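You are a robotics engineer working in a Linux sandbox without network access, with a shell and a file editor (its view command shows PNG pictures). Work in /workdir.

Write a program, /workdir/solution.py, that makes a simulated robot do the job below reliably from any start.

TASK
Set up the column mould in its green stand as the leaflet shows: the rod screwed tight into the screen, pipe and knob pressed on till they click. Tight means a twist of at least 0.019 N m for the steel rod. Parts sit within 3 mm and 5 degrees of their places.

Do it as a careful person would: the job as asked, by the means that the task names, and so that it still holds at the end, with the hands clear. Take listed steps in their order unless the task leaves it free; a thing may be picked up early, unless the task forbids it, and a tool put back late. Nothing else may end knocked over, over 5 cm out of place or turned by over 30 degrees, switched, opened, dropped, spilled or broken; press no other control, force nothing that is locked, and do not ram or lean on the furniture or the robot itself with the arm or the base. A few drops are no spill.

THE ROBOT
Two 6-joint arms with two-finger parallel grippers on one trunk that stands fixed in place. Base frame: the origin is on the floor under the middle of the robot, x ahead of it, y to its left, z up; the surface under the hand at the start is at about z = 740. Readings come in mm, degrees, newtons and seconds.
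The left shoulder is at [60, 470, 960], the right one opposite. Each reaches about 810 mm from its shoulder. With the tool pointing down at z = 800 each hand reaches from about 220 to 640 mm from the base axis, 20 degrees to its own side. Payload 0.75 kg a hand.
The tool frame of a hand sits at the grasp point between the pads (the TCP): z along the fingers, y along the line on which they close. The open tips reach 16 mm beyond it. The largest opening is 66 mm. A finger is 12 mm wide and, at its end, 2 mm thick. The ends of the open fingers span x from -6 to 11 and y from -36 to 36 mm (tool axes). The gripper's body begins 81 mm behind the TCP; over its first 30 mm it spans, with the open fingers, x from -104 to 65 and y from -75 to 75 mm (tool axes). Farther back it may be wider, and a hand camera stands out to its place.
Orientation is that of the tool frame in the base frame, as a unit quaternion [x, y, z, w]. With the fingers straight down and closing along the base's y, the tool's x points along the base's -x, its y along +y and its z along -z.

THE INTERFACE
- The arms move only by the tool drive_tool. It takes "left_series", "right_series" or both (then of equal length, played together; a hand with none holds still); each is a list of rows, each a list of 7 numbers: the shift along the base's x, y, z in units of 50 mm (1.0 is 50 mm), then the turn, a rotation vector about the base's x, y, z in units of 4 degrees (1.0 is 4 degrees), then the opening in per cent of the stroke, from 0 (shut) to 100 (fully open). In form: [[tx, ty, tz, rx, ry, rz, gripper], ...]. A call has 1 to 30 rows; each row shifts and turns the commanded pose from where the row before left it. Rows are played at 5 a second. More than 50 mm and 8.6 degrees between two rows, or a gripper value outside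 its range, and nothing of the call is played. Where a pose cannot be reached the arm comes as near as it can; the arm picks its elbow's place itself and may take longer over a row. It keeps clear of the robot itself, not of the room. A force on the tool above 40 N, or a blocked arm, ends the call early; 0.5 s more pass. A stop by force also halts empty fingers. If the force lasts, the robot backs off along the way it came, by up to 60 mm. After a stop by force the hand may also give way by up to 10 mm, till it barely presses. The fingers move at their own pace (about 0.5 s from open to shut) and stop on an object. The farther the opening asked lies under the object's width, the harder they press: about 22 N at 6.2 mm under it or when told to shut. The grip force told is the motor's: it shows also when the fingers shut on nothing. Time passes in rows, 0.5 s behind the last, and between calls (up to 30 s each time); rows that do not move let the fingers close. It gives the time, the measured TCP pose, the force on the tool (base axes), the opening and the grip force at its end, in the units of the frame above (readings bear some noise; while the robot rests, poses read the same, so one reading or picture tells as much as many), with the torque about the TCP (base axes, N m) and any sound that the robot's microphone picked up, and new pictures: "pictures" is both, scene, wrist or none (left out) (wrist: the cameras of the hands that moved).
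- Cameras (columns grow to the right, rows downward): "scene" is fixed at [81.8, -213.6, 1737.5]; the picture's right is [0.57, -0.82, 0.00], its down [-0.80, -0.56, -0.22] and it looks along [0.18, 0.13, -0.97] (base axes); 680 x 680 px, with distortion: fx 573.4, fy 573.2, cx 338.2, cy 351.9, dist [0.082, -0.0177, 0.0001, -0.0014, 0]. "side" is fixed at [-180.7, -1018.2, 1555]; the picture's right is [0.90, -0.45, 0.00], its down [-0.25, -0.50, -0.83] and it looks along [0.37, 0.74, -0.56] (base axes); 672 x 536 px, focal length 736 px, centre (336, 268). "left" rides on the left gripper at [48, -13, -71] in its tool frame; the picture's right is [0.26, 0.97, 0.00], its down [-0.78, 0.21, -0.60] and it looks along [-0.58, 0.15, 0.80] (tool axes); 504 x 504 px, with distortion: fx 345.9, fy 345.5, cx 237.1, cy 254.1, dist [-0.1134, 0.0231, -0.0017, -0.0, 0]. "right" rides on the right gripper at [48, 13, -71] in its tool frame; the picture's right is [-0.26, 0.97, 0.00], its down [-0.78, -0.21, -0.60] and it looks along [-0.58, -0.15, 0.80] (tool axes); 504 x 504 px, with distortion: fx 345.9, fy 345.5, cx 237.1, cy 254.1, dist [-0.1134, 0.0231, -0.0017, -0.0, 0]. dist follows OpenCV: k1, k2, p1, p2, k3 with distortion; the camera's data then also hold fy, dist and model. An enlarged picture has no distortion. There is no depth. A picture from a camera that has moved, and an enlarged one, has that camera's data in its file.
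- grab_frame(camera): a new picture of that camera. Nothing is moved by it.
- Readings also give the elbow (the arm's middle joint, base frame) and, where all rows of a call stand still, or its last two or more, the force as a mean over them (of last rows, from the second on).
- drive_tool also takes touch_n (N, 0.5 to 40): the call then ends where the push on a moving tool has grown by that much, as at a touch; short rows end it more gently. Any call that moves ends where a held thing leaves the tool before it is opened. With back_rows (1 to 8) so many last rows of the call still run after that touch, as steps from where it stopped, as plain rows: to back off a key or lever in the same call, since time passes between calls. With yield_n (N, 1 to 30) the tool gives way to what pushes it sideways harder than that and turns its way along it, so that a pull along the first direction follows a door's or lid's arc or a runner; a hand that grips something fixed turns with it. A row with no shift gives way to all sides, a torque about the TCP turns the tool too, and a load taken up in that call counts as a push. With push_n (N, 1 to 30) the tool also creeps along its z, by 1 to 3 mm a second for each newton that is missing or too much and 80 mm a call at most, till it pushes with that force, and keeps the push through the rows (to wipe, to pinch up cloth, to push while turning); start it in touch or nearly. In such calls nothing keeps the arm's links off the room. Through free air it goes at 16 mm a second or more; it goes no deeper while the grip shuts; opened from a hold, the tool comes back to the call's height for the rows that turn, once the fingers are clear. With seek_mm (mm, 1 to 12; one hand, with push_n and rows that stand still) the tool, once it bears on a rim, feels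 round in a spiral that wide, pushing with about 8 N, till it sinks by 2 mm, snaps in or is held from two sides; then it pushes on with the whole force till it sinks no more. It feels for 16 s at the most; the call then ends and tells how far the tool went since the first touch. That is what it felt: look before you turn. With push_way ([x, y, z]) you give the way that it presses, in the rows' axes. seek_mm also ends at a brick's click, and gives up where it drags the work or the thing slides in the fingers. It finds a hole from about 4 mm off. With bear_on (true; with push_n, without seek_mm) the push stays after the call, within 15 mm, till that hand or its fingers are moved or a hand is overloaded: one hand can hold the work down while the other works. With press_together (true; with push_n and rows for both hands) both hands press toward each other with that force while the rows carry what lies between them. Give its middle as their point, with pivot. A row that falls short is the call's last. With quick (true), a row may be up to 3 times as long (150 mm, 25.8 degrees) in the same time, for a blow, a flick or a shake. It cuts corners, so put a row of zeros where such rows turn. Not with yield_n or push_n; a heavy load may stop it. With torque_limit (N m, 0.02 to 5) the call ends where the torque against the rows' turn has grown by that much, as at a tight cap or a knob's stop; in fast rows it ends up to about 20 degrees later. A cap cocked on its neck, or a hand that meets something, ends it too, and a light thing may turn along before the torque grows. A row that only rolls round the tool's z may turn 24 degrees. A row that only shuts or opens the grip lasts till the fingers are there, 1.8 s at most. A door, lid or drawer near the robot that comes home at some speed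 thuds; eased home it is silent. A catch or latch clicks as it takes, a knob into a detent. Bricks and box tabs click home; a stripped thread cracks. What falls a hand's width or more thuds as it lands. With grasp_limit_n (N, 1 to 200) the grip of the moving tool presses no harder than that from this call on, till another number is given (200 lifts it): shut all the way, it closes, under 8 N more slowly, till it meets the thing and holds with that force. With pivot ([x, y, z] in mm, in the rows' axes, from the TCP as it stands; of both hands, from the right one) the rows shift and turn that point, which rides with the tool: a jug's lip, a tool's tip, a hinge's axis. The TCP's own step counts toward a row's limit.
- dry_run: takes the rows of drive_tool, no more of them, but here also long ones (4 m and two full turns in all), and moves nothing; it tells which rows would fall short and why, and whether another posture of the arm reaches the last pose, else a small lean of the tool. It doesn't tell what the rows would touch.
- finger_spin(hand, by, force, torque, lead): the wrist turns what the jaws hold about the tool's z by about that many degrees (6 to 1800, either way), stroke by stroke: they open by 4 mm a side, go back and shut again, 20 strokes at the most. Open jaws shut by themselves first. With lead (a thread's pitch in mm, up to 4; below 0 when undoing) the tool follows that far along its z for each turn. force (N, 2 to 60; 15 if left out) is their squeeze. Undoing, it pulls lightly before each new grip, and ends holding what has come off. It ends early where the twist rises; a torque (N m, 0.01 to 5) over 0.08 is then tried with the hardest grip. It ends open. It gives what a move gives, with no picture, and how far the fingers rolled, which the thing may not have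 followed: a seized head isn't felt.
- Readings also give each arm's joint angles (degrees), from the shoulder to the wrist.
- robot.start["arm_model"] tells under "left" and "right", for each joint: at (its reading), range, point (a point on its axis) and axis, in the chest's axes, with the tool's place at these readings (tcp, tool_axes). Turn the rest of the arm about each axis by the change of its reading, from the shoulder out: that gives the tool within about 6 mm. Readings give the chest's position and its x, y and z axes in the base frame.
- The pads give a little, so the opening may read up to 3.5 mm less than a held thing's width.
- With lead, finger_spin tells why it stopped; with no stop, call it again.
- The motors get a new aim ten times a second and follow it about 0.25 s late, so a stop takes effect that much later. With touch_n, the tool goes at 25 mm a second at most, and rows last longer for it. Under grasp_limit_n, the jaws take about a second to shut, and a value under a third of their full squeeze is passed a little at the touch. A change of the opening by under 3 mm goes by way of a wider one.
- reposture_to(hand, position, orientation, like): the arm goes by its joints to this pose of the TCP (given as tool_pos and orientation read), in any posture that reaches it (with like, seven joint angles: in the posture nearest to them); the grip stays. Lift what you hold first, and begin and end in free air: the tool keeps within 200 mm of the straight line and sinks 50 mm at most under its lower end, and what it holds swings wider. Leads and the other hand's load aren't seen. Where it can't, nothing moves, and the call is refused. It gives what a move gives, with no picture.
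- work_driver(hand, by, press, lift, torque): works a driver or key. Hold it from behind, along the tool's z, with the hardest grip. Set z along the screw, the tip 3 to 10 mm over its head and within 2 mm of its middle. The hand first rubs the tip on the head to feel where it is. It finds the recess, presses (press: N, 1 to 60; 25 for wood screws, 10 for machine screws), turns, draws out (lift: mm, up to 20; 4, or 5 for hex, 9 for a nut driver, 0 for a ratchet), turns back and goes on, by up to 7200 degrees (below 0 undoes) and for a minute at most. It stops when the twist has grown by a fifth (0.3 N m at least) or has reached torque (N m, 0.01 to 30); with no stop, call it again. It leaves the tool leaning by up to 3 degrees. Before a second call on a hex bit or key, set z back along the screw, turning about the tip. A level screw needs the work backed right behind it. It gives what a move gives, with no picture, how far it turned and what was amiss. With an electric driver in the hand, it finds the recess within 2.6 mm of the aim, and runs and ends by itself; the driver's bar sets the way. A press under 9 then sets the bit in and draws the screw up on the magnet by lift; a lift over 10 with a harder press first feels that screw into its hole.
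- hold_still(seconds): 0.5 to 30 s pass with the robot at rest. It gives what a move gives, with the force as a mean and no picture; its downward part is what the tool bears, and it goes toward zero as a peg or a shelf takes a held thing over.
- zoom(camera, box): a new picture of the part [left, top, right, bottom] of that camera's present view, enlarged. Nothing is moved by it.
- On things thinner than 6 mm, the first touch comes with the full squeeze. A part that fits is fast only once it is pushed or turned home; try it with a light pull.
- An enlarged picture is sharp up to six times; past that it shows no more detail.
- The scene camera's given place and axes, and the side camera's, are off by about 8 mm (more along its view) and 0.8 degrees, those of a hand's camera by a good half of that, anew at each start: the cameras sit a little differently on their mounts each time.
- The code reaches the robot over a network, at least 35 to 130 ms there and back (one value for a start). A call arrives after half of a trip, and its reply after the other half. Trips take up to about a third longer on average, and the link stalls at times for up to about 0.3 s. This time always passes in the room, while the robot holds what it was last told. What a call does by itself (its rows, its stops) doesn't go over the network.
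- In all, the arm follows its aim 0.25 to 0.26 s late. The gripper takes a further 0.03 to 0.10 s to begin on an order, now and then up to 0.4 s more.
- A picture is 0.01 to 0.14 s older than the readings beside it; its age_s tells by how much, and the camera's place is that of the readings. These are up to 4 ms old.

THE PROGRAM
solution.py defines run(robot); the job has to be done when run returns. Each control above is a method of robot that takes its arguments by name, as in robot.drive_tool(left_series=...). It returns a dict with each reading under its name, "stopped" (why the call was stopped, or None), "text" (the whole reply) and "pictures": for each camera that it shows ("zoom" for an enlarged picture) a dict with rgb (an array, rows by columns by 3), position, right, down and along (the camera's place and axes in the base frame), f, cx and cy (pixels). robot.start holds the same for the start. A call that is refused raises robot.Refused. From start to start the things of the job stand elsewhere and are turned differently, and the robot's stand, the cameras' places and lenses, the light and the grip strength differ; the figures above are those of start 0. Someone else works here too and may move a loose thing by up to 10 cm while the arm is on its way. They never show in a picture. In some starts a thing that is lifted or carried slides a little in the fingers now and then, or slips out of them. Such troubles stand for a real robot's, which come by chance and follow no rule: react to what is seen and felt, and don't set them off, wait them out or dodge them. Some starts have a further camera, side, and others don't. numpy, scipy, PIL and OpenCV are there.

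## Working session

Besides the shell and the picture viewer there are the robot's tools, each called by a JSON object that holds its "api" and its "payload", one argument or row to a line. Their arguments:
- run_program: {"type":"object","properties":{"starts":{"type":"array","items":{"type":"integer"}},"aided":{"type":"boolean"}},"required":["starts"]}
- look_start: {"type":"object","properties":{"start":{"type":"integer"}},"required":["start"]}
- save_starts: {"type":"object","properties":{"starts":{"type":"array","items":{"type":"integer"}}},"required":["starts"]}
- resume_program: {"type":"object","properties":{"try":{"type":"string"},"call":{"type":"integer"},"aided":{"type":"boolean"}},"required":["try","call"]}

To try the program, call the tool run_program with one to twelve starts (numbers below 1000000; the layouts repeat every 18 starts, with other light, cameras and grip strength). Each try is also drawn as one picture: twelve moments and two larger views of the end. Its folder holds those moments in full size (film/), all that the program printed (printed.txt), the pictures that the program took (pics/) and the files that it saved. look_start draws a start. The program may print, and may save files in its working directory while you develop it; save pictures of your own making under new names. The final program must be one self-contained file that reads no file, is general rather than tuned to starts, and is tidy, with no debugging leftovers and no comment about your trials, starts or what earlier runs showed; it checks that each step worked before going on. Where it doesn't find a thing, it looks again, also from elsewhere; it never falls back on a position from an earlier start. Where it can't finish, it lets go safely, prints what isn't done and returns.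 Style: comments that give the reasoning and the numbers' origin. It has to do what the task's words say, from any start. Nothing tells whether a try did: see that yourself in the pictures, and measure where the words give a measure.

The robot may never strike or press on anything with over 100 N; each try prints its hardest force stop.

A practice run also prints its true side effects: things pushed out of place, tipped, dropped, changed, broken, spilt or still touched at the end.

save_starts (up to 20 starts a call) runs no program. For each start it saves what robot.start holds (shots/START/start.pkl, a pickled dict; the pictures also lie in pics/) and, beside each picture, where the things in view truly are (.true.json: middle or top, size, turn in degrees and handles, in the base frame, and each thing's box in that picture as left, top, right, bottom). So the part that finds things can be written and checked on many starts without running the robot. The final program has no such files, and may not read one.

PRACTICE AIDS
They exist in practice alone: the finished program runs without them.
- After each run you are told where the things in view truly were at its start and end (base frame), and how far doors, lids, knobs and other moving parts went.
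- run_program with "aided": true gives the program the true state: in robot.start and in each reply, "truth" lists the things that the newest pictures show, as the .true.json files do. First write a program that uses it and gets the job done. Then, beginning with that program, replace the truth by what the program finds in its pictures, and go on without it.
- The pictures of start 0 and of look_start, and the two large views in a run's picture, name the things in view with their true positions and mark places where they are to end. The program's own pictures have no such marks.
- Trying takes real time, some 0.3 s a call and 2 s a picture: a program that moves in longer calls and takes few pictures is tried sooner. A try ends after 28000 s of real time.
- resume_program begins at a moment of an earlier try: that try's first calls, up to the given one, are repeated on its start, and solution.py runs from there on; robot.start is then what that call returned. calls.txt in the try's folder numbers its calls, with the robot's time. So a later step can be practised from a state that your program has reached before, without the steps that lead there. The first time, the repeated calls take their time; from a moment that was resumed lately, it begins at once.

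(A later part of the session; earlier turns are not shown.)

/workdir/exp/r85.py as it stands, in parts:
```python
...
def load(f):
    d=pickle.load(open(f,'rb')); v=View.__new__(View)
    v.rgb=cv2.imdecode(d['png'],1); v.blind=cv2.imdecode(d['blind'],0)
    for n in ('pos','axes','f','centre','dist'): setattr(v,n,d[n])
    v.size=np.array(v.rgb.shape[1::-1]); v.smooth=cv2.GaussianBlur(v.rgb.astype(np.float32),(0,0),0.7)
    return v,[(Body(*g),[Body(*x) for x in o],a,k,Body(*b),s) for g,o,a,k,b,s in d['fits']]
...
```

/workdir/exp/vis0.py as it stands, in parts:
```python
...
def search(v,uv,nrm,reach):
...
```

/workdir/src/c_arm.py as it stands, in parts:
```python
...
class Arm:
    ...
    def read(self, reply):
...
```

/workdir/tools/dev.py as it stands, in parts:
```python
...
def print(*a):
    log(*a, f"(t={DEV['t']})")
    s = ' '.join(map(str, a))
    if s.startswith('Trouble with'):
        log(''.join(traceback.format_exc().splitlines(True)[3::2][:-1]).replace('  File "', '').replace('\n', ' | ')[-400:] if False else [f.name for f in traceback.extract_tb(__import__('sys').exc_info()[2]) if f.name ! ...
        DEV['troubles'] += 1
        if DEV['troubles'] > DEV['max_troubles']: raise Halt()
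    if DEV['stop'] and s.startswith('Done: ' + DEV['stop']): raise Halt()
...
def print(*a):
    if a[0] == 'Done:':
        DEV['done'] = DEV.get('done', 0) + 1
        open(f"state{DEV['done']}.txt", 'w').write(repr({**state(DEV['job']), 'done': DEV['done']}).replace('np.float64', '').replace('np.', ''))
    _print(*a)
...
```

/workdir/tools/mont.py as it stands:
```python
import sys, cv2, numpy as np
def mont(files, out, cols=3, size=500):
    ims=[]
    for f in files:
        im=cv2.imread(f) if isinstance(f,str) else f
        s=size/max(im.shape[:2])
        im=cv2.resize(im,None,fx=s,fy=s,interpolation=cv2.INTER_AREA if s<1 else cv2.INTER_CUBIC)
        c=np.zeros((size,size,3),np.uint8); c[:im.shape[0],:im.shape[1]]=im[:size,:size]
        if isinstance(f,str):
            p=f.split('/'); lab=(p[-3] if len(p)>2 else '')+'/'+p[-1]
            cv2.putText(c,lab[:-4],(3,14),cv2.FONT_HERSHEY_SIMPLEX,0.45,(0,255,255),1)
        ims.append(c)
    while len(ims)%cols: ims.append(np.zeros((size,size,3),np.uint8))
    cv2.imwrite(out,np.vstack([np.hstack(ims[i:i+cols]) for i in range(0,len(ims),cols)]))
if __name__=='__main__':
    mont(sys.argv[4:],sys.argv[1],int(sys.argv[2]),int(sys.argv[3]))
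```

View /workdir/tmp/a.png

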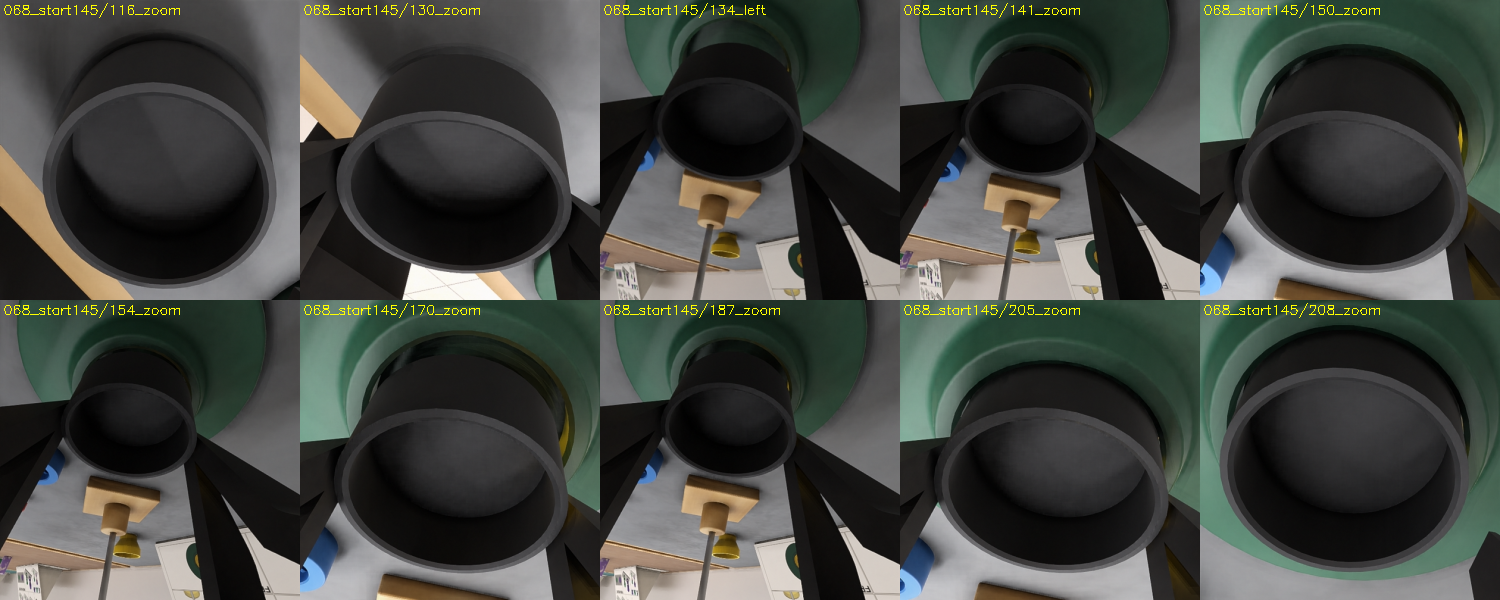

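{"api": "run_program", "payload": {
  "starts": [90004,180005,270006,360007,450008,540009,630010,720011,810012,900013,990014,36015],
  "aided": false
}}

```text
start 90004: the program ran to its end; ended at 905 s after 692 calls; force stops 0; side effects: none; picture: runs/069_start90004/film.png
truly, at the start (base frame, mm): iron stand middle [535.0, 41.0, 752.0], turned 89.0 degrees; end cup middle [368.0, 162.0, 753.0], turned 18.0 degrees; flower screen middle [299.0, -231.0, 751.0], turned -180.0 degrees; rod guide middle [450.0, -97.0, 750.0], turned 51.0 degrees; pouring collar middle [576.0, 176.0, 760.0], turned -44.0 degrees; steel rod middle [561.0, -142.0, 843.0], turned -98.0 degrees; mould pipe middle [478.0, 202.0, 795.0], turned 149.0 degrees; pull knob middle [336.0, 41.0, 751.0], turned -154.0 degrees; rod holder middle [561.0, -142.0, 764.0], turned -98.0 degrees
truly, at the end (base frame, mm): iron stand middle [367.0, -80.0, 752.0], turned 79.0 degrees; end cup middle [368.0, -79.0, 767.0], turned -75.0 degrees; flower screen middle [368.0, -80.0, 769.0], turned 167.0 degrees; rod guide middle [367.0, -80.0, 869.0], turned 42.0 degrees; pouring collar middle [368.0, -80.0, 891.0], turned -104.0 degrees; steel rod middle [368.0, -80.0, 863.0], turned 90.0 degrees; mould pipe middle [368.0, -79.0, 813.0], turned 86.0 degrees; pull knob middle [368.0, -80.0, 949.0], turned -113.0 degrees
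Done: finding the stand
Done: bringing the stand within reach
Done: the cup in the stand
Done: the screen in the cup
Done: the rod in the screen
Done: the rod screwed tight
Done: the pipe in the cup
Done: the pipe clicked home
Done: the guide on the pipe
Done: the pipe still fast under the guide
Done: the collar in the guide
Done: the pipe still fast under the collar
Done: the knob on the rod
Done: pipe and knob clicked home

start 180005: the program ran to its end; ended at 964 s after 726 calls; force stops 0; side effects: none; picture: runs/069_start180005/film.png
truly, at the start (base frame, mm): iron stand middle [457.0, 19.0, 752.0], turned 169.0 degrees; end cup middle [316.0, -73.0, 753.0], turned -75.0 degrees; flower screen middle [417.0, -312.0, 751.0], turned -47.0 degrees; rod guide middle [318.0, -181.0, 750.0], turned 105.0 degrees; pouring collar middle [405.0, 264.0, 760.0], turned 122.0 degrees; steel rod middle [439.0, -178.0, 843.0], turned -124.0 degrees; mould pipe middle [321.0, 83.0, 795.0], turned -156.0 degrees; pull knob middle [614.0, -70.0, 751.0], turned -53.0 degrees; rod holder middle [438.0, -178.0, 764.0], turned -124.0 degrees
truly, at the end (base frame, mm): iron stand middle [354.0, -44.0, 752.0], turned -171.0 degrees; end cup middle [354.0, -44.0, 767.0], turned -119.0 degrees; flower screen middle [353.0, -45.0, 769.0], turned 102.0 degrees; rod guide middle [354.0, -44.0, 869.0], turned 142.0 degrees; pouring collar middle [354.0, -45.0, 891.0], turned 155.0 degrees; steel rod middle [353.0, -45.0, 863.0], turned 141.0 degrees; mould pipe middle [354.0, -44.0, 813.0], turned -144.0 degrees; pull knob middle [353.0, -45.0, 949.0], turned -28.0 degrees; rod holder middle [438.0, -179.0, 764.0], turned -124.0 degrees
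Done: finding the stand
Done: bringing the stand within reach
Trouble with the cup in the stand: the cup is not seen where it should be
Done: the cup in the stand
Done: the screen in the cup
Done: the rod in the screen
Done: the rod screwed tight
Done: the pipe in the cup
Done: the pipe clicked home
Done: the guide on the pipe
Done: the pipe still fast under the guide
Done: the collar in the guide
Done: the pipe still fast under the collar
Done: the knob on the rod
Done: pipe and knob clicked home

start 270006: the program ran to its end; ended at 922 s after 706 calls; force stops 0; side effects: none; picture: runs/069_start270006/film.png
truly, at the start (base frame, mm): iron stand middle [594.0, -55.0, 752.0], turned -89.0 degrees; end cup middle [405.0, -169.0, 753.0], turned -85.0 degrees; flower screen middle [361.0, -268.0, 751.0], turned 102.0 degrees; rod guide middle [411.0, -350.0, 750.0], turned 75.0 degrees; pouring collar middle [458.0, 69.0, 760.0], turned 126.0 degrees; steel rod middle [562.0, -225.0, 843.0], turned -116.0 degrees; mould pipe middle [527.0, 183.0, 795.0], turned -100.0 degrees; pull knob middle [596.0, -375.0, 751.0], turned -19.0 degrees; rod holder middle [562.0, -225.0, 764.0], turned -116.0 degrees
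truly, at the end (base frame, mm): iron stand middle [391.0, -86.0, 752.0], turned -87.0 degrees; end cup middle [392.0, -86.0, 767.0], turned -91.0 degrees; flower screen middle [392.0, -87.0, 769.0], turned 129.0 degrees; rod guide middle [391.0, -87.0, 869.0], turned 105.0 degrees; pouring collar middle [391.0, -87.0, 891.0], turned 158.0 degrees; steel rod middle [392.0, -87.0, 863.0], turned 78.0 degrees; mould pipe middle [392.0, -87.0, 813.0], turned -139.0 degrees; pull knob middle [392.0, -87.0, 949.0], turned 19.0 degrees; rod holder middle [561.0, -225.0, 764.0], turned -116.0 degrees
Done: finding the stand
Done: bringing the stand within reach
Done: the cup in the stand
Done: the screen in the cup
Done: the rod in the screen
Done: the rod screwed tight
Trouble with the pipe in the cup: stopped in row 9 (left hand): the held thing left the tool; the commanded pose is now the measured one
Done: the pipe in the cup
Done: the pipe clicked home
Done: the guide on the pipe
Done: the pipe still fast under the guide
Done: the collar in the guide
Done: the pipe still fast under the collar
Done: the knob on the rod
Done: pipe and knob clicked home

start 360007: the program ran to its end; ended at 911 s after 707 calls; force stops 0; side effects: none; picture: runs/069_start360007/film.png
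truly, at the start (base frame, mm): iron stand middle [427.0, 49.0, 752.0], turned -88.0 degrees; end cup middle [262.0, -113.0, 753.0], turned -35.0 degrees; flower screen middle [265.0, -227.0, 751.0], turned -101.0 degrees; rod guide middle [405.0, -303.0, 750.0], turned 107.0 degrees; pouring collar middle [585.0, 140.0, 760.0], turned -109.0 degrees; steel rod middle [421.0, -99.0, 843.0], turned -72.0 degrees; mould pipe middle [570.0, 242.0, 795.0], turned 97.0 degrees; pull knob middle [529.0, -185.0, 751.0], turned 37.0 degrees; rod holder middle [421.0, -100.0, 764.0], turned -72.0 degrees
truly, at the end (base frame, mm): iron stand middle [294.0, -5.0, 752.0], turned -102.0 degrees; end cup middle [294.0, -4.0, 767.0], turned -46.0 degrees; flower screen middle [294.0, -5.0, 769.0], turned -53.0 degrees; rod guide middle [294.0, -5.0, 869.0], turned 112.0 degrees; pouring collar middle [293.0, -4.0, 891.0], turned -139.0 degrees; steel rod middle [294.0, -5.0, 863.0], turned 174.0 degrees; mould pipe middle [294.0, -4.0, 813.0], turned 59.0 degrees; pull knob middle [294.0, -5.0, 949.0], turned 67.0 degrees
Done: finding the stand
Trouble with bringing the stand within reach: the cup is not seen where it should be
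Done: bringing the stand within reach
Done: the cup in the stand
Done: the screen in the cup
Done: the rod in the screen
Done: the rod screwed tight
Done: the pipe in the cup
Done: the pipe clicked home
Done: the guide on the pipe
Done: the pipe still fast under the guide
Done: the collar in the guide
Done: the pipe still fast under the collar
Done: the knob on the rod
Done: pipe and knob clicked home

start 450008: the program ran to its end; ended at 800 s after 638 calls; force stops 0; side effects: none; picture: runs/069_start450008/film.png
truly, at the start (base frame, mm): iron stand middle [288.0, -54.0, 752.0], turned 114.0 degrees; end cup middle [440.0, 46.0, 753.0], turned -88.0 degrees; flower screen middle [365.0, 135.0, 751.0], turned -171.0 degrees; rod guide middle [388.0, -366.0, 750.0], turned 148.0 degrees; pouring collar middle [343.0, 249.0, 760.0], turned -16.0 degrees; steel rod middle [404.0, -213.0, 843.0], turned -100.0 degrees; mould pipe middle [435.0, -104.0, 795.0], turned 56.0 degrees; pull knob middle [309.0, -215.0, 751.0], turned 167.0 degrees; rod holder middle [404.0, -213.0, 764.0], turned -100.0 degrees; column mould leaflet middle [614.0, -38.0, 873.0], turned -88.0 degrees
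truly, at the end (base frame, mm): iron stand middle [287.0, -53.0, 752.0], turned 114.0 degrees; end cup middle [288.0, -53.0, 767.0], turned -113.0 degrees; flower screen middle [288.0, -52.0, 769.0], turned -74.0 degrees; rod guide middle [288.0, -53.0, 869.0], turned -168.0 degrees; pouring collar middle [288.0, -53.0, 891.0], turned 17.0 degrees; steel rod middle [288.0, -52.0, 863.0], turned -144.0 degrees; mould pipe middle [288.0, -53.0, 813.0], turned 90.0 degrees; pull knob middle [288.0, -52.0, 949.0], turned -132.0 degrees; rod holder middle [403.0, -214.0, 764.0], turned -100.0 degrees
Done: finding the stand
Done: bringing the stand within reach
Done: the cup in the stand
Done: the screen in the cup
Done: the rod in the screen
Done: the rod screwed tight
Done: the pipe in the cup
Done: the pipe clicked home
Done: the guide on the pipe
Done: the pipe still fast under the guide
Done: the collar in the guide
Done: the pipe still fast under the collar
Done: the knob on the rod
Done: pipe and knob clicked home

start 540009: the program ran to its end; ended at 889 s after 697 calls; force stops 0; side effects: none; picture: runs/069_start540009/film.png
truly, at the start (base frame, mm): iron stand middle [532.0, -97.0, 752.0], turned -127.0 degrees; end cup middle [379.0, -32.0, 753.0], turned 88.0 degrees; flower screen middle [363.0, -268.0, 751.0], turned -140.0 degrees; rod guide middle [541.0, -398.0, 750.0], turned -133.0 degrees; pouring collar middle [418.0, 162.0, 760.0], turned 52.0 degrees; steel rod middle [596.0, -273.0, 843.0], turned -115.0 degrees; mould pipe middle [318.0, -164.0, 795.0], turned -48.0 degrees; pull knob middle [461.0, -311.0, 751.0], turned -77.0 degrees; rod holder middle [596.0, -273.0, 764.0], turned -115.0 degrees
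truly, at the end (base frame, mm): iron stand middle [350.0, -45.0, 752.0], turned -126.0 degrees; end cup middle [350.0, -45.0, 767.0], turned 24.0 degrees; flower screen middle [351.0, -45.0, 769.0], turned 175.0 degrees; rod guide middle [351.0, -45.0, 869.0], turned -86.0 degrees; pouring collar middle [351.0, -45.0, 891.0], turned -16.0 degrees; steel rod middle [351.0, -45.0, 863.0], turned 17.0 degrees; mould pipe middle [350.0, -45.0, 813.0], turned 7.0 degrees; pull knob middle [351.0, -45.0, 949.0], turned -43.0 degrees; rod holder middle [595.0, -273.0, 764.0], turned -115.0 degrees
Done: finding the stand
Done: bringing the stand within reach
Done: the cup in the stand
Done: the screen in the cup
Trouble with the rod in the screen: the holder is not seen near its place
Done: the rod in the screen
Done: the rod screwed tight
Done: the pipe in the cup
Done: the pipe clicked home
Done: the guide on the pipe
Done: the pipe still fast under the guide
Done: the collar in the guide
Done: the pipe still fast under the collar
Done: the knob on the rod
Done: pipe and knob clicked home

start 630010: the program ran to its end; ended at 954 s after 687 calls; force stops 0; side effects: none; picture: runs/069_start630010/film.png
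truly, at the start (base frame, mm): iron stand middle [314.0, 166.0, 752.0], turned 99.0 degrees; end cup middle [264.0, -96.0, 753.0], turned -9.0 degrees; flower screen middle [454.0, -111.0, 751.0], turned 144.0 degrees; rod guide middle [585.0, -296.0, 750.0], turned -90.0 degrees; pouring collar middle [555.0, 75.0, 760.0], turned 4.0 degrees; steel rod middle [447.0, -304.0, 843.0], turned -81.0 degrees; mould pipe middle [302.0, -187.0, 795.0], turned -146.0 degrees; pull knob middle [337.0, -293.0, 751.0], turned -36.0 degrees; rod holder middle [447.0, -304.0, 764.0], turned -81.0 degrees; column mould leaflet middle [730.0, 21.0, 873.0], turned -86.0 degrees
truly, at the end (base frame, mm): iron stand middle [306.0, -54.0, 752.0], turned 100.0 degrees; end cup middle [306.0, -53.0, 767.0], turned 12.0 degrees; flower screen middle [307.0, -54.0, 769.0], turned 26.0 degrees; rod guide middle [306.0, -53.0, 869.0], turned -50.0 degrees; pouring collar middle [306.0, -52.0, 891.0], turned -20.0 degrees; steel rod middle [307.0, -53.0, 863.0], turned -22.0 degrees; mould pipe middle [306.0, -53.0, 813.0], turned -85.0 degrees; pull knob middle [307.0, -53.0, 949.0], turned 22.0 degrees; rod holder middle [446.0, -304.0, 764.0], turned -81.0 degrees
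Done: finding the stand
Done: bringing the stand within reach
Done: the cup in the stand
Done: the screen in the cup
Done: the rod in the screen
Done: the rod screwed tight
Done: the pipe in the cup
Done: the pipe clicked home
Done: the guide on the pipe
Done: the pipe still fast under the guide
Done: the collar in the guide
Done: the pipe still fast under the collar
Done: the knob on the rod
Done: pipe and knob clicked home

start 720011: the program ran to its end; ended at 866 s after 672 calls; force stops 0; side effects: none; picture: runs/069_start720011/film.png
truly, at the start (base frame, mm): iron stand middle [327.0, 44.0, 752.0], turned 102.0 degrees; end cup middle [314.0, -121.0, 753.0], turned -103.0 degrees; flower screen middle [256.0, -340.0, 751.0], turned -76.0 degrees; rod guide middle [423.0, -90.0, 750.0], turned -93.0 degrees; pouring collar middle [342.0, 225.0, 760.0], turned 122.0 degrees; steel rod middle [452.0, -242.0, 843.0], turned -119.0 degrees; mould pipe middle [482.0, 135.0, 795.0], turned -173.0 degrees; pull knob middle [258.0, -211.0, 751.0], turned -130.0 degrees; rod holder middle [452.0, -242.0, 764.0], turned -119.0 degrees
truly, at the end (base frame, mm): iron stand middle [295.0, -59.0, 752.0], turned 107.0 degrees; end cup middle [295.0, -59.0, 767.0], turned -108.0 degrees; flower screen middle [295.0, -60.0, 769.0], turned -46.0 degrees; rod guide middle [295.0, -59.0, 869.0], turned -49.0 degrees; pouring collar middle [295.0, -59.0, 891.0], turned 157.0 degrees; steel rod middle [295.0, -60.0, 863.0], turned 97.0 degrees; mould pipe middle [295.0, -59.0, 813.0], turned 164.0 degrees; pull knob middle [295.0, -60.0, 949.0], turned 162.0 degrees; rod holder middle [451.0, -242.0, 764.0], turned -119.0 degrees
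Done: finding the stand
Trouble with bringing the stand within reach: the stand has been moved
Done: bringing the stand within reach
Done: the cup in the stand
Done: the screen in the cup
Done: the rod in the screen
Done: the rod screwed tight
Done: the pipe in the cup
Done: the pipe clicked home
Done: the guide on the pipe
Done: the pipe still fast under the guide
Done: the collar in the guide
Done: the pipe still fast under the collar
Done: the knob on the rod
Done: pipe and knob clicked home

start 810012: the program ran to its end; ended at 852 s after 653 calls; force stops 0; side effects: none; picture: runs/069_start810012/film.png
truly, at the start (base frame, mm): iron stand middle [500.0, -54.0, 752.0], turned -90.0 degrees; end cup middle [491.0, 249.0, 753.0], turned -1.0 degrees; flower screen middle [439.0, 109.0, 751.0], turned -139.0 degrees; rod guide middle [398.0, -315.0, 750.0], turned 126.0 degrees; pouring collar middle [546.0, 82.0, 760.0], turned -47.0 degrees; steel rod middle [488.0, -197.0, 843.0], turned -91.0 degrees; mould pipe middle [285.0, 84.0, 795.0], turned 70.0 degrees; pull knob middle [336.0, -155.0, 751.0], turned -111.0 degrees; rod holder middle [488.0, -197.0, 764.0], turned -91.0 degrees; column mould leaflet middle [730.0, -35.0, 873.0], turned -84.0 degrees
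truly, at the end (base frame, mm): iron stand middle [311.0, -48.0, 752.0], turned -87.0 degrees; end cup middle [311.0, -48.0, 767.0], turned -50.0 degrees; flower screen middle [311.0, -48.0, 769.0], turned -146.0 degrees; rod guide middle [311.0, -48.0, 869.0], turned 160.0 degrees; pouring collar middle [311.0, -48.0, 891.0], turned -75.0 degrees; steel rod middle [311.0, -48.0, 863.0], turned 87.0 degrees; mould pipe middle [311.0, -48.0, 813.0], turned 113.0 degrees; pull knob middle [311.0, -48.0, 949.0], turned -161.0 degrees; rod holder middle [489.0, -197.0, 764.0], turned -91.0 degrees
Done: finding the stand
Done: bringing the stand within reach
Done: the cup in the stand
Done: the screen in the cup
Done: the rod in the screen
Done: the rod screwed tight
Done: the pipe in the cup
Done: the pipe clicked home
Done: the guide on the pipe
Done: the pipe still fast under the guide
Done: the collar in the guide
Done: the pipe still fast under the collar
Done: the knob on the rod
Done: pipe and knob clicked home

start 900013: the program ran to its end; ended at 830 s after 664 calls; force stops 0; side effects: none; picture: runs/069_start900013/film.png
truly, at the start (base frame, mm): iron stand middle [425.0, -71.0, 752.0], turned -81.0 degrees; end cup middle [326.0, 74.0, 753.0], turned -83.0 degrees; flower screen middle [561.0, 85.0, 751.0], turned 18.0 degrees; rod guide middle [405.0, -279.0, 750.0], turned 175.0 degrees; pouring collar middle [279.0, 187.0, 760.0], turned -23.0 degrees; steel rod middle [518.0, -253.0, 843.0], turned -73.0 degrees; mould pipe middle [408.0, 95.0, 795.0], turned 177.0 degrees; pull knob middle [458.0, -387.0, 751.0], turned 83.0 degrees; column mould leaflet middle [726.0, 14.0, 873.0], turned -91.0 degrees; rod holder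 middle [518.0, -253.0, 764.0], turned -73.0 degrees
truly, at the end (base frame, mm): iron stand middle [293.0, -47.0, 752.0], turned -81.0 degrees; end cup middle [293.0, -47.0, 767.0], turned -69.0 degrees; flower screen middle [293.0, -48.0, 769.0], turned -12.0 degrees; rod guide middle [293.0, -47.0, 869.0], turned -155.0 degrees; pouring collar middle [293.0, -46.0, 891.0], turned 25.0 degrees; steel rod middle [293.0, -48.0, 863.0], turned 90.0 degrees; mould pipe middle [293.0, -47.0, 813.0], turned 146.0 degrees; pull knob middle [293.0, -48.0, 949.0], turned 133.0 degrees; rod holder middle [517.0, -254.0, 764.0], turned -73.0 degrees
Done: finding the stand
Done: bringing the stand within reach
Done: the cup in the stand
Done: the screen in the cup
Done: the rod in the screen
Done: the rod screwed tight
Done: the pipe in the cup
Done: the pipe clicked home
Done: the guide on the pipe
Done: the pipe still fast under the guide
Done: the collar in the guide
Done: the pipe still fast under the collar
Done: the knob on the rod
Done: pipe and knob clicked home

start 990014: the program ran to its end; ended at 920 s after 707 calls; force stops 0; side effects: none; picture: runs/069_start990014/film.png
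truly, at the start (base frame, mm): iron stand middle [497.0, -52.0, 752.0], turned -98.0 degrees; end cup middle [297.0, -164.0, 753.0], turned -8.0 degrees; flower screen middle [308.0, -366.0, 751.0], turned -96.0 degrees; rod guide middle [363.0, -243.0, 750.0], turned 92.0 degrees; pouring collar middle [316.0, 258.0, 760.0], turned 44.0 degrees; steel rod middle [472.0, -240.0, 843.0], turned -58.0 degrees; mould pipe middle [387.0, 107.0, 795.0], turned 112.0 degrees; pull knob middle [241.0, -239.0, 751.0], turned -174.0 degrees; rod holder middle [472.0, -240.0, 764.0], turned -58.0 degrees
truly, at the end (base frame, mm): iron stand middle [312.0, -32.0, 752.0], turned -101.0 degrees; end cup middle [312.0, -32.0, 767.0], turned -26.0 degrees; flower screen middle [313.0, -33.0, 769.0], turned -44.0 degrees; rod guide middle [313.0, -32.0, 869.0], turned 131.0 degrees; pouring collar middle [313.0, -32.0, 891.0], turned 79.0 degrees; steel rod middle [313.0, -33.0, 863.0], turned 133.0 degrees; mould pipe middle [312.0, -32.0, 813.0], turned 114.0 degrees; pull knob middle [313.0, -33.0, 949.0], turned 105.0 degrees; rod holder middle [472.0, -240.0, 764.0], turned -58.0 degrees
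Done: finding the stand
Trouble with bringing the stand within reach: the stand is not seen where it should be
Done: bringing the stand within reach
Done: the cup in the stand
Done: the screen in the cup
Done: the rod in the screen
Done: the rod screwed tight
Done: the pipe in the cup
Done: the pipe clicked home
Done: the guide on the pipe
Done: the pipe still fast under the guide
Done: the collar in the guide
Done: the pipe still fast under the collar
Done: the knob on the rod
Done: pipe and knob clicked home

start 36015: the program ran to its end; ended at 858 s after 656 calls; force stops 0; side effects: none; picture: runs/069_start36015/film.png
truly, at the start (base frame, mm): iron stand middle [364.0, -25.0, 752.0], turned -90.0 degrees; end cup middle [326.0, 93.0, 753.0], turned 173.0 degrees; flower screen middle [326.0, -186.0, 751.0], turned 174.0 degrees; rod guide middle [331.0, -308.0, 750.0], turned 101.0 degrees; pouring collar middle [440.0, 206.0, 760.0], turned 81.0 degrees; steel rod middle [418.0, -165.0, 843.0], turned -90.0 degrees; mould pipe middle [273.0, 345.0, 795.0], turned -169.0 degrees; pull knob middle [509.0, -87.0, 751.0], turned -145.0 degrees; rod holder middle [418.0, -165.0, 764.0], turned -90.0 degrees; column mould leaflet middle [691.0, 96.0, 873.0], turned -81.0 degrees
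truly, at the end (base frame, mm): iron stand middle [275.0, -48.0, 752.0], turned -80.0 degrees; end cup middle [275.0, -49.0, 767.0], turned 168.0 degrees; flower screen middle [275.0, -49.0, 769.0], turned -63.0 degrees; rod guide middle [275.0, -49.0, 869.0], turned 40.0 degrees; pouring collar middle [275.0, -48.0, 891.0], turned 95.0 degrees; steel rod middle [275.0, -49.0, 863.0], turned 140.0 degrees; mould pipe middle [275.0, -49.0, 813.0], turned -163.0 degrees; pull knob middle [275.0, -49.0, 949.0], turned -105.0 degrees; rod holder middle [417.0, -166.0, 764.0], turned -90.0 degrees
Done: finding the stand
Done: bringing the stand within reach
Done: the cup in the stand
Done: the screen in the cup
Done: the rod in the screen
Done: the rod screwed tight
Done: the pipe in the cup
Done: the pipe clicked home
Trouble with the guide on the pipe: the guide is not seen where it should be
Done: the guide on the pipe
Done: the pipe still fast under the guide
Done: the collar in the guide
Done: the pipe still fast under the collar
Done: the knob on the rod
Done: pipe and knob clicked home
```

```bash
cd /workdir && cat > tmp/chk.py <<'EOF'
import re, glob, pickle, numpy as np
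for d in sorted(glob.glob('runs/057_*') + glob.glob('runs/058_*')):
    L = open(d + '/out.txt').read().split('\n')
    tw = [float(m.group(1)) for l in L if (m := re.search(r'screw twist (\S+)', l))][3:]
    st = [np.mean(tw[i:i + 8]) for i in range(0, len(tw), 8)]
    at = [int(re.match(r'\[(\d+)\]', l).group(1)) for l in L if 'Done: the rod screwed tight' in l]
    if not at: continue
    rel = []; tilt = None
    for f in sorted(glob.glob(d + '/s0*.pkl')):
        if int(f[-8:-4]) > at[0]:
            T = pickle.load(open(f, 'rb'))['T']
            if 'rod' in T and 'screen' in T:
                rel.append(round((T['rod']['yaw'] - T['screen']['yaw']) % 360))
                tilt = max(T[n]['tilt'] for n in ('rod', 'screen', 'pipe', 'cup', 'guide', 'collar') if n in T)
    print(d[5:], 'free %.3f last %.3f' % (np.median(tw[:40]), np.mean(tw[-15:])), 'rod-screen', rel, 'max tilt', tilt)
EOF
python3 tmp/chk.py; ls runs/069_start540009/pics | grep png | sed -n 42,62p | tr '\n' ' '; echo; ls runs/069_start270006/pics | grep scene.png | tr '\n' ' '; echo; ls runs/069_start36015/pics | grep png | tail -48 | tr '\n' ' '
```

```text
057_start100 free 0.043 last 0.052 rod-screen [297, 297, 297, 297] max tilt 0
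057_start101 free 0.055 last 0.053 rod-screen [144, 143, 143, 143] max tilt 0
057_start102 free 0.029 last 0.027 rod-screen [231, 230, 230, 230] max tilt 0
057_start103 free 0.074 last 0.082 rod-screen [7, 6, 6, 6] max tilt 0
057_start104 free 0.025 last 0.041 rod-screen [176, 177, 177, 177] max tilt 0
057_start105 free 0.055 last 0.078 rod-screen [187, 187, 186, 186] max tilt 0
057_start106 free 0.016 last 0.032 rod-screen [198, 198, 199, 199] max tilt 0
057_start107 free 0.049 last 0.050 rod-screen [42, 42, 42, 42] max tilt 0
057_start96 free 0.029 last 0.038 rod-screen [213, 213, 213, 213, 213, 213] max tilt 0
057_start97 free 0.043 last 0.064 rod-screen [244, 244, 244, 244] max tilt 0
057_start98 free 0.029 last 0.039 rod-screen [290, 289, 289, 289, 289] max tilt 0
057_start99 free 0.045 last 0.065 rod-screen [212, 212, 212, 212] max tilt 0
058_start108 free 0.045 last 0.050 rod-screen [153, 153, 153, 153] max tilt 0
058_start109 free 0.020 last 0.029 rod-screen [331, 332, 332, 332, 332] max tilt 0
058_start110 free 0.046 last 0.057 rod-screen [216, 215, 215, 215] max tilt 0
058_start111 free 0.021 last 0.031 rod-screen [42, 42, 42, 42] max tilt 0
058_start112 free 0.061 last 0.069 rod-screen [267, 267, 267, 267] max tilt 0
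058_start113 free 0.061 last 0.074 rod-screen [56, 55, 55, 55] max tilt 0
058_start114 free 0.042 last 0.061 rod-screen [293, 293, 293, 293, 293, 293, 293, 293, 293, 293, 293, 293, 293, 293, 293, 293] max tilt 90
058_start115 free 0.054 last 0.060 rod-screen [227, 228, 227, 227] max tilt 0
058_start116 free 0.028 last 0.027 rod-screen [289, 290, 290, 290] max tilt 0
058_start117 free 0.042 last 0.058 rod-screen [228, 229, 229, 229] max tilt 0
058_start118 free 0.046 last 0.053 rod-screen [313, 313, 313, 313] max tilt 0
058_start119 free 0.046 last 0.065 rod-screen [18, 19, 18, 18] max tilt 0
202_zoom.png 208_scene.png 212_right.png 217_scene.png 222_right.png 223_zoom.png 225_zoom.png 235_zoom.png 240_zoom.png 245_right.png 246_zoom.png 250_zoom.png 251_zoom.png 262_zoom.png 267_zoom.png 268_zoom.png 293_scene.png 298_right.png 299_zoom.png 311_zoom.png 313_zoom.png 
000_scene.png 011_scene.png 027_scene.png 028_scene.png 106_scene.png 107_scene.png 161_scene.png 217_scene.png 289_scene.png 437_scene.png 464_scene.png 465_scene.png 468_scene.png 587_scene.png 653_scene.png 709_scene.png 
457_zoom.png 466_zoom.png 484_zoom.png 495_zoom.png 507_zoom.png 517_scene.png 521_right.png 522_zoom.png 524_zoom.png 525_right.png 526_zoom.png 531_scene.png 532_scene.png 536_right.png 537_zoom.png 539_zoom.png 551_zoom.png 556_right.png 557_zoom.png 565_zoom.png 566_zoom.png 574_zoom.png 583_zoom.png 584_zoom.png 590_zoom.png 594_zoom.png 601_scene.png 606_left.png 607_zoom.png 609_zoom.png 620_zoom.png 625_left.png 626_zoom.png 638_zoom.png 639_zoom.png 645_zoom.png 648_zoom.png 655_scene.png 660_right.png 661_zoom.png 663_zoom.png 675_zoom.png 680_right.png 681_zoom.png 686_zoom.png 687_zoom.png 692_zoom.png 698_zoom.png 
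```

```bash
cd /workdir && cat > tmp/chk.py <<'EOF'
import re, glob, numpy as np
for d in sorted(glob.glob('runs/057_*') + glob.glob('runs/058_*')):
    tw = [float(m.group(1)) for l in open(d + '/out.txt') if (m := re.search(r'screw twist (\S+)', l))][1:]
    print(d[5:], [round(1000 * t) for t in tw], 'rise', round(1000 * (np.mean(tw[-2:]) - np.median(tw[:5]))))
EOF
python3 tmp/chk.py; python3 tools/mont.py tmp/a.png 4 330 runs/069_start540009/pics/{208_scene,212_right,217_scene,222_right}.png runs/069_start270006/pics/{437_scene,464_scene}.png runs/069_start36015/pics/{517_scene,531_scene}.png
```

```text
057_start100 [42, 45, 22, 31, 43, 85, 80] rise 40
057_start101 [41, 41, 55, 41, 38, 58, 71] rise 24
057_start102 [18, -1, 7, 29, 1, 44, 53] rise 42
057_start103 [45, 56, 51, 71, 74, 106, 107] rise 50
057_start104 [24, 18, 19, 25, 22, 69, 70] rise 48
057_start105 [42, 36, 49, 54, 55, 100, 134] rise 68
057_start106 [35, 21, 7, 16, 15, 70, 52] rise 45
057_start107 [35, 31, 49, 34, 20, 79, 68] rise 40
057_start96 [20, 28, 26, 22, 29, 56, 55] rise 30
057_start97 [46, 46, 33, 43, 41, 90, 114] rise 59
057_start98 [28, 23, 19, 29, 16, 61, 68] rise 42
057_start99 [58, 37, 45, 44, 45, 103, 86] rise 50
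058_start108 [34, 19, 45, 21, 14, 90, 79] rise 63
058_start109 [4, 10, 20, 6, 9, 60, 50] rise 46
058_start110 [34, 51, 46, 31, 37, 86, 86] rise 49
058_start111 [34, 16, 14, 6, 21, 76, 39] rise 41
058_start112 [50, 51, 61, 52, 59, 83, 90] rise 34
058_start113 [40, 31, 40, 61, 56, 111, 100] rise 66
058_start114 [40, 27, 31, 34, 42, 104, 92] rise 64
058_start115 [26, 55, 44, 36, 54, 91, 77] rise 40
058_start116 [13, 39, 28, 5, 17, 43, 42] rise 25
058_start117 [59, 24, 33, 42, 40, 90, 86] rise 48
058_start118 [44, 42, 26, 24, 46, 79, 92] rise 43
058_start119 [39, 58, 41, 46, 41, 86, 110] rise 57
```

View /workdir/tmp/a.png

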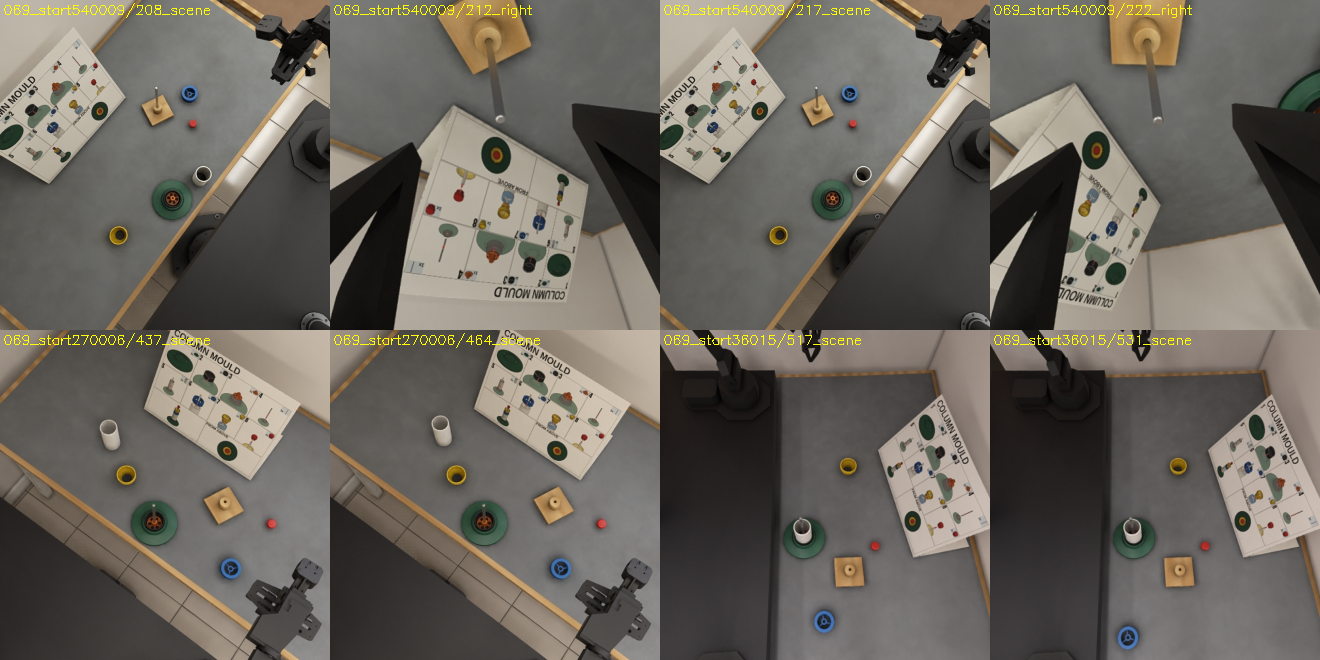

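```bash
cd /workdir && python3 tools/mont.py tmp/a.png 4 380 $(for d in runs/069_*; do ls $d/film/11_*.png; done); cmp solution.py old/final3.py && cmp solution.py runs/069_start36015/solution.py && echo same; grep -n "open(\|pickle\|imwrite\|truth\|DEV\|sleep" solution.py; grep -n "print(" solution.py
```

```text
same
1720:            print("Done:", steps.pop(0)[0])
1724:            print(f"Trouble with {steps[0][0]}: {trouble}")
1729:            print("Trouble getting clear:", trouble)
1731:        print("Not done:", "; ".join(name for name, _ in steps))
```

View /workdir/tmp/a.png

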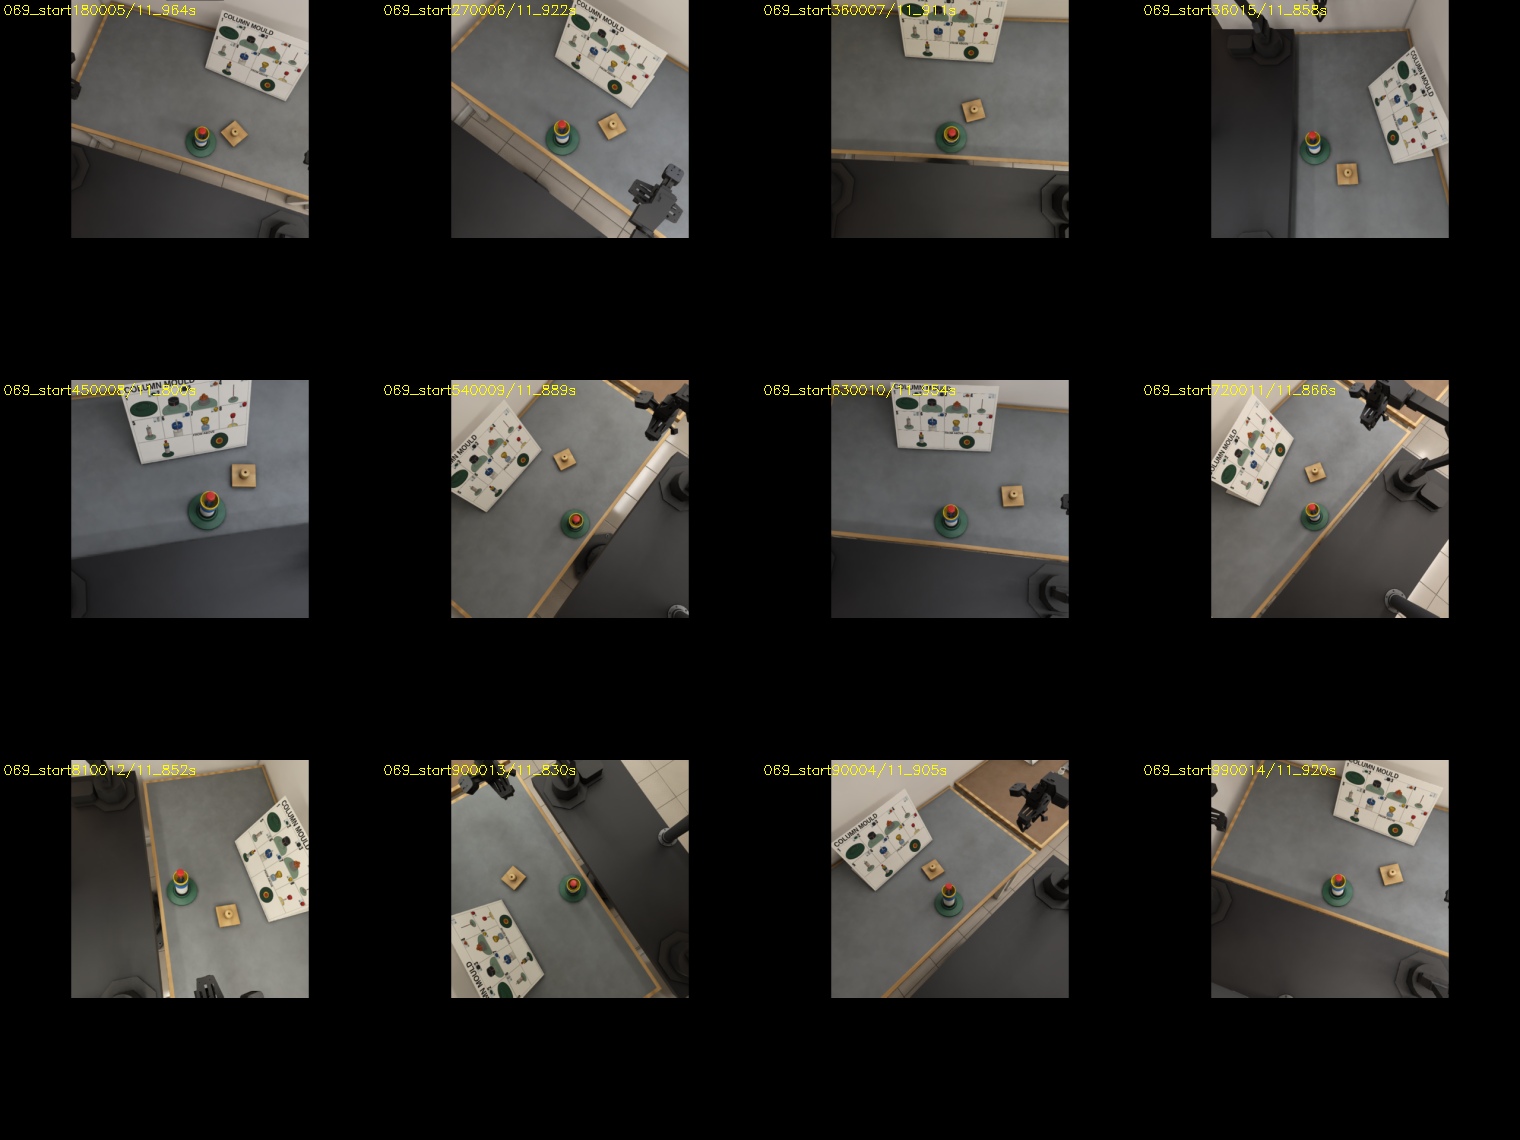

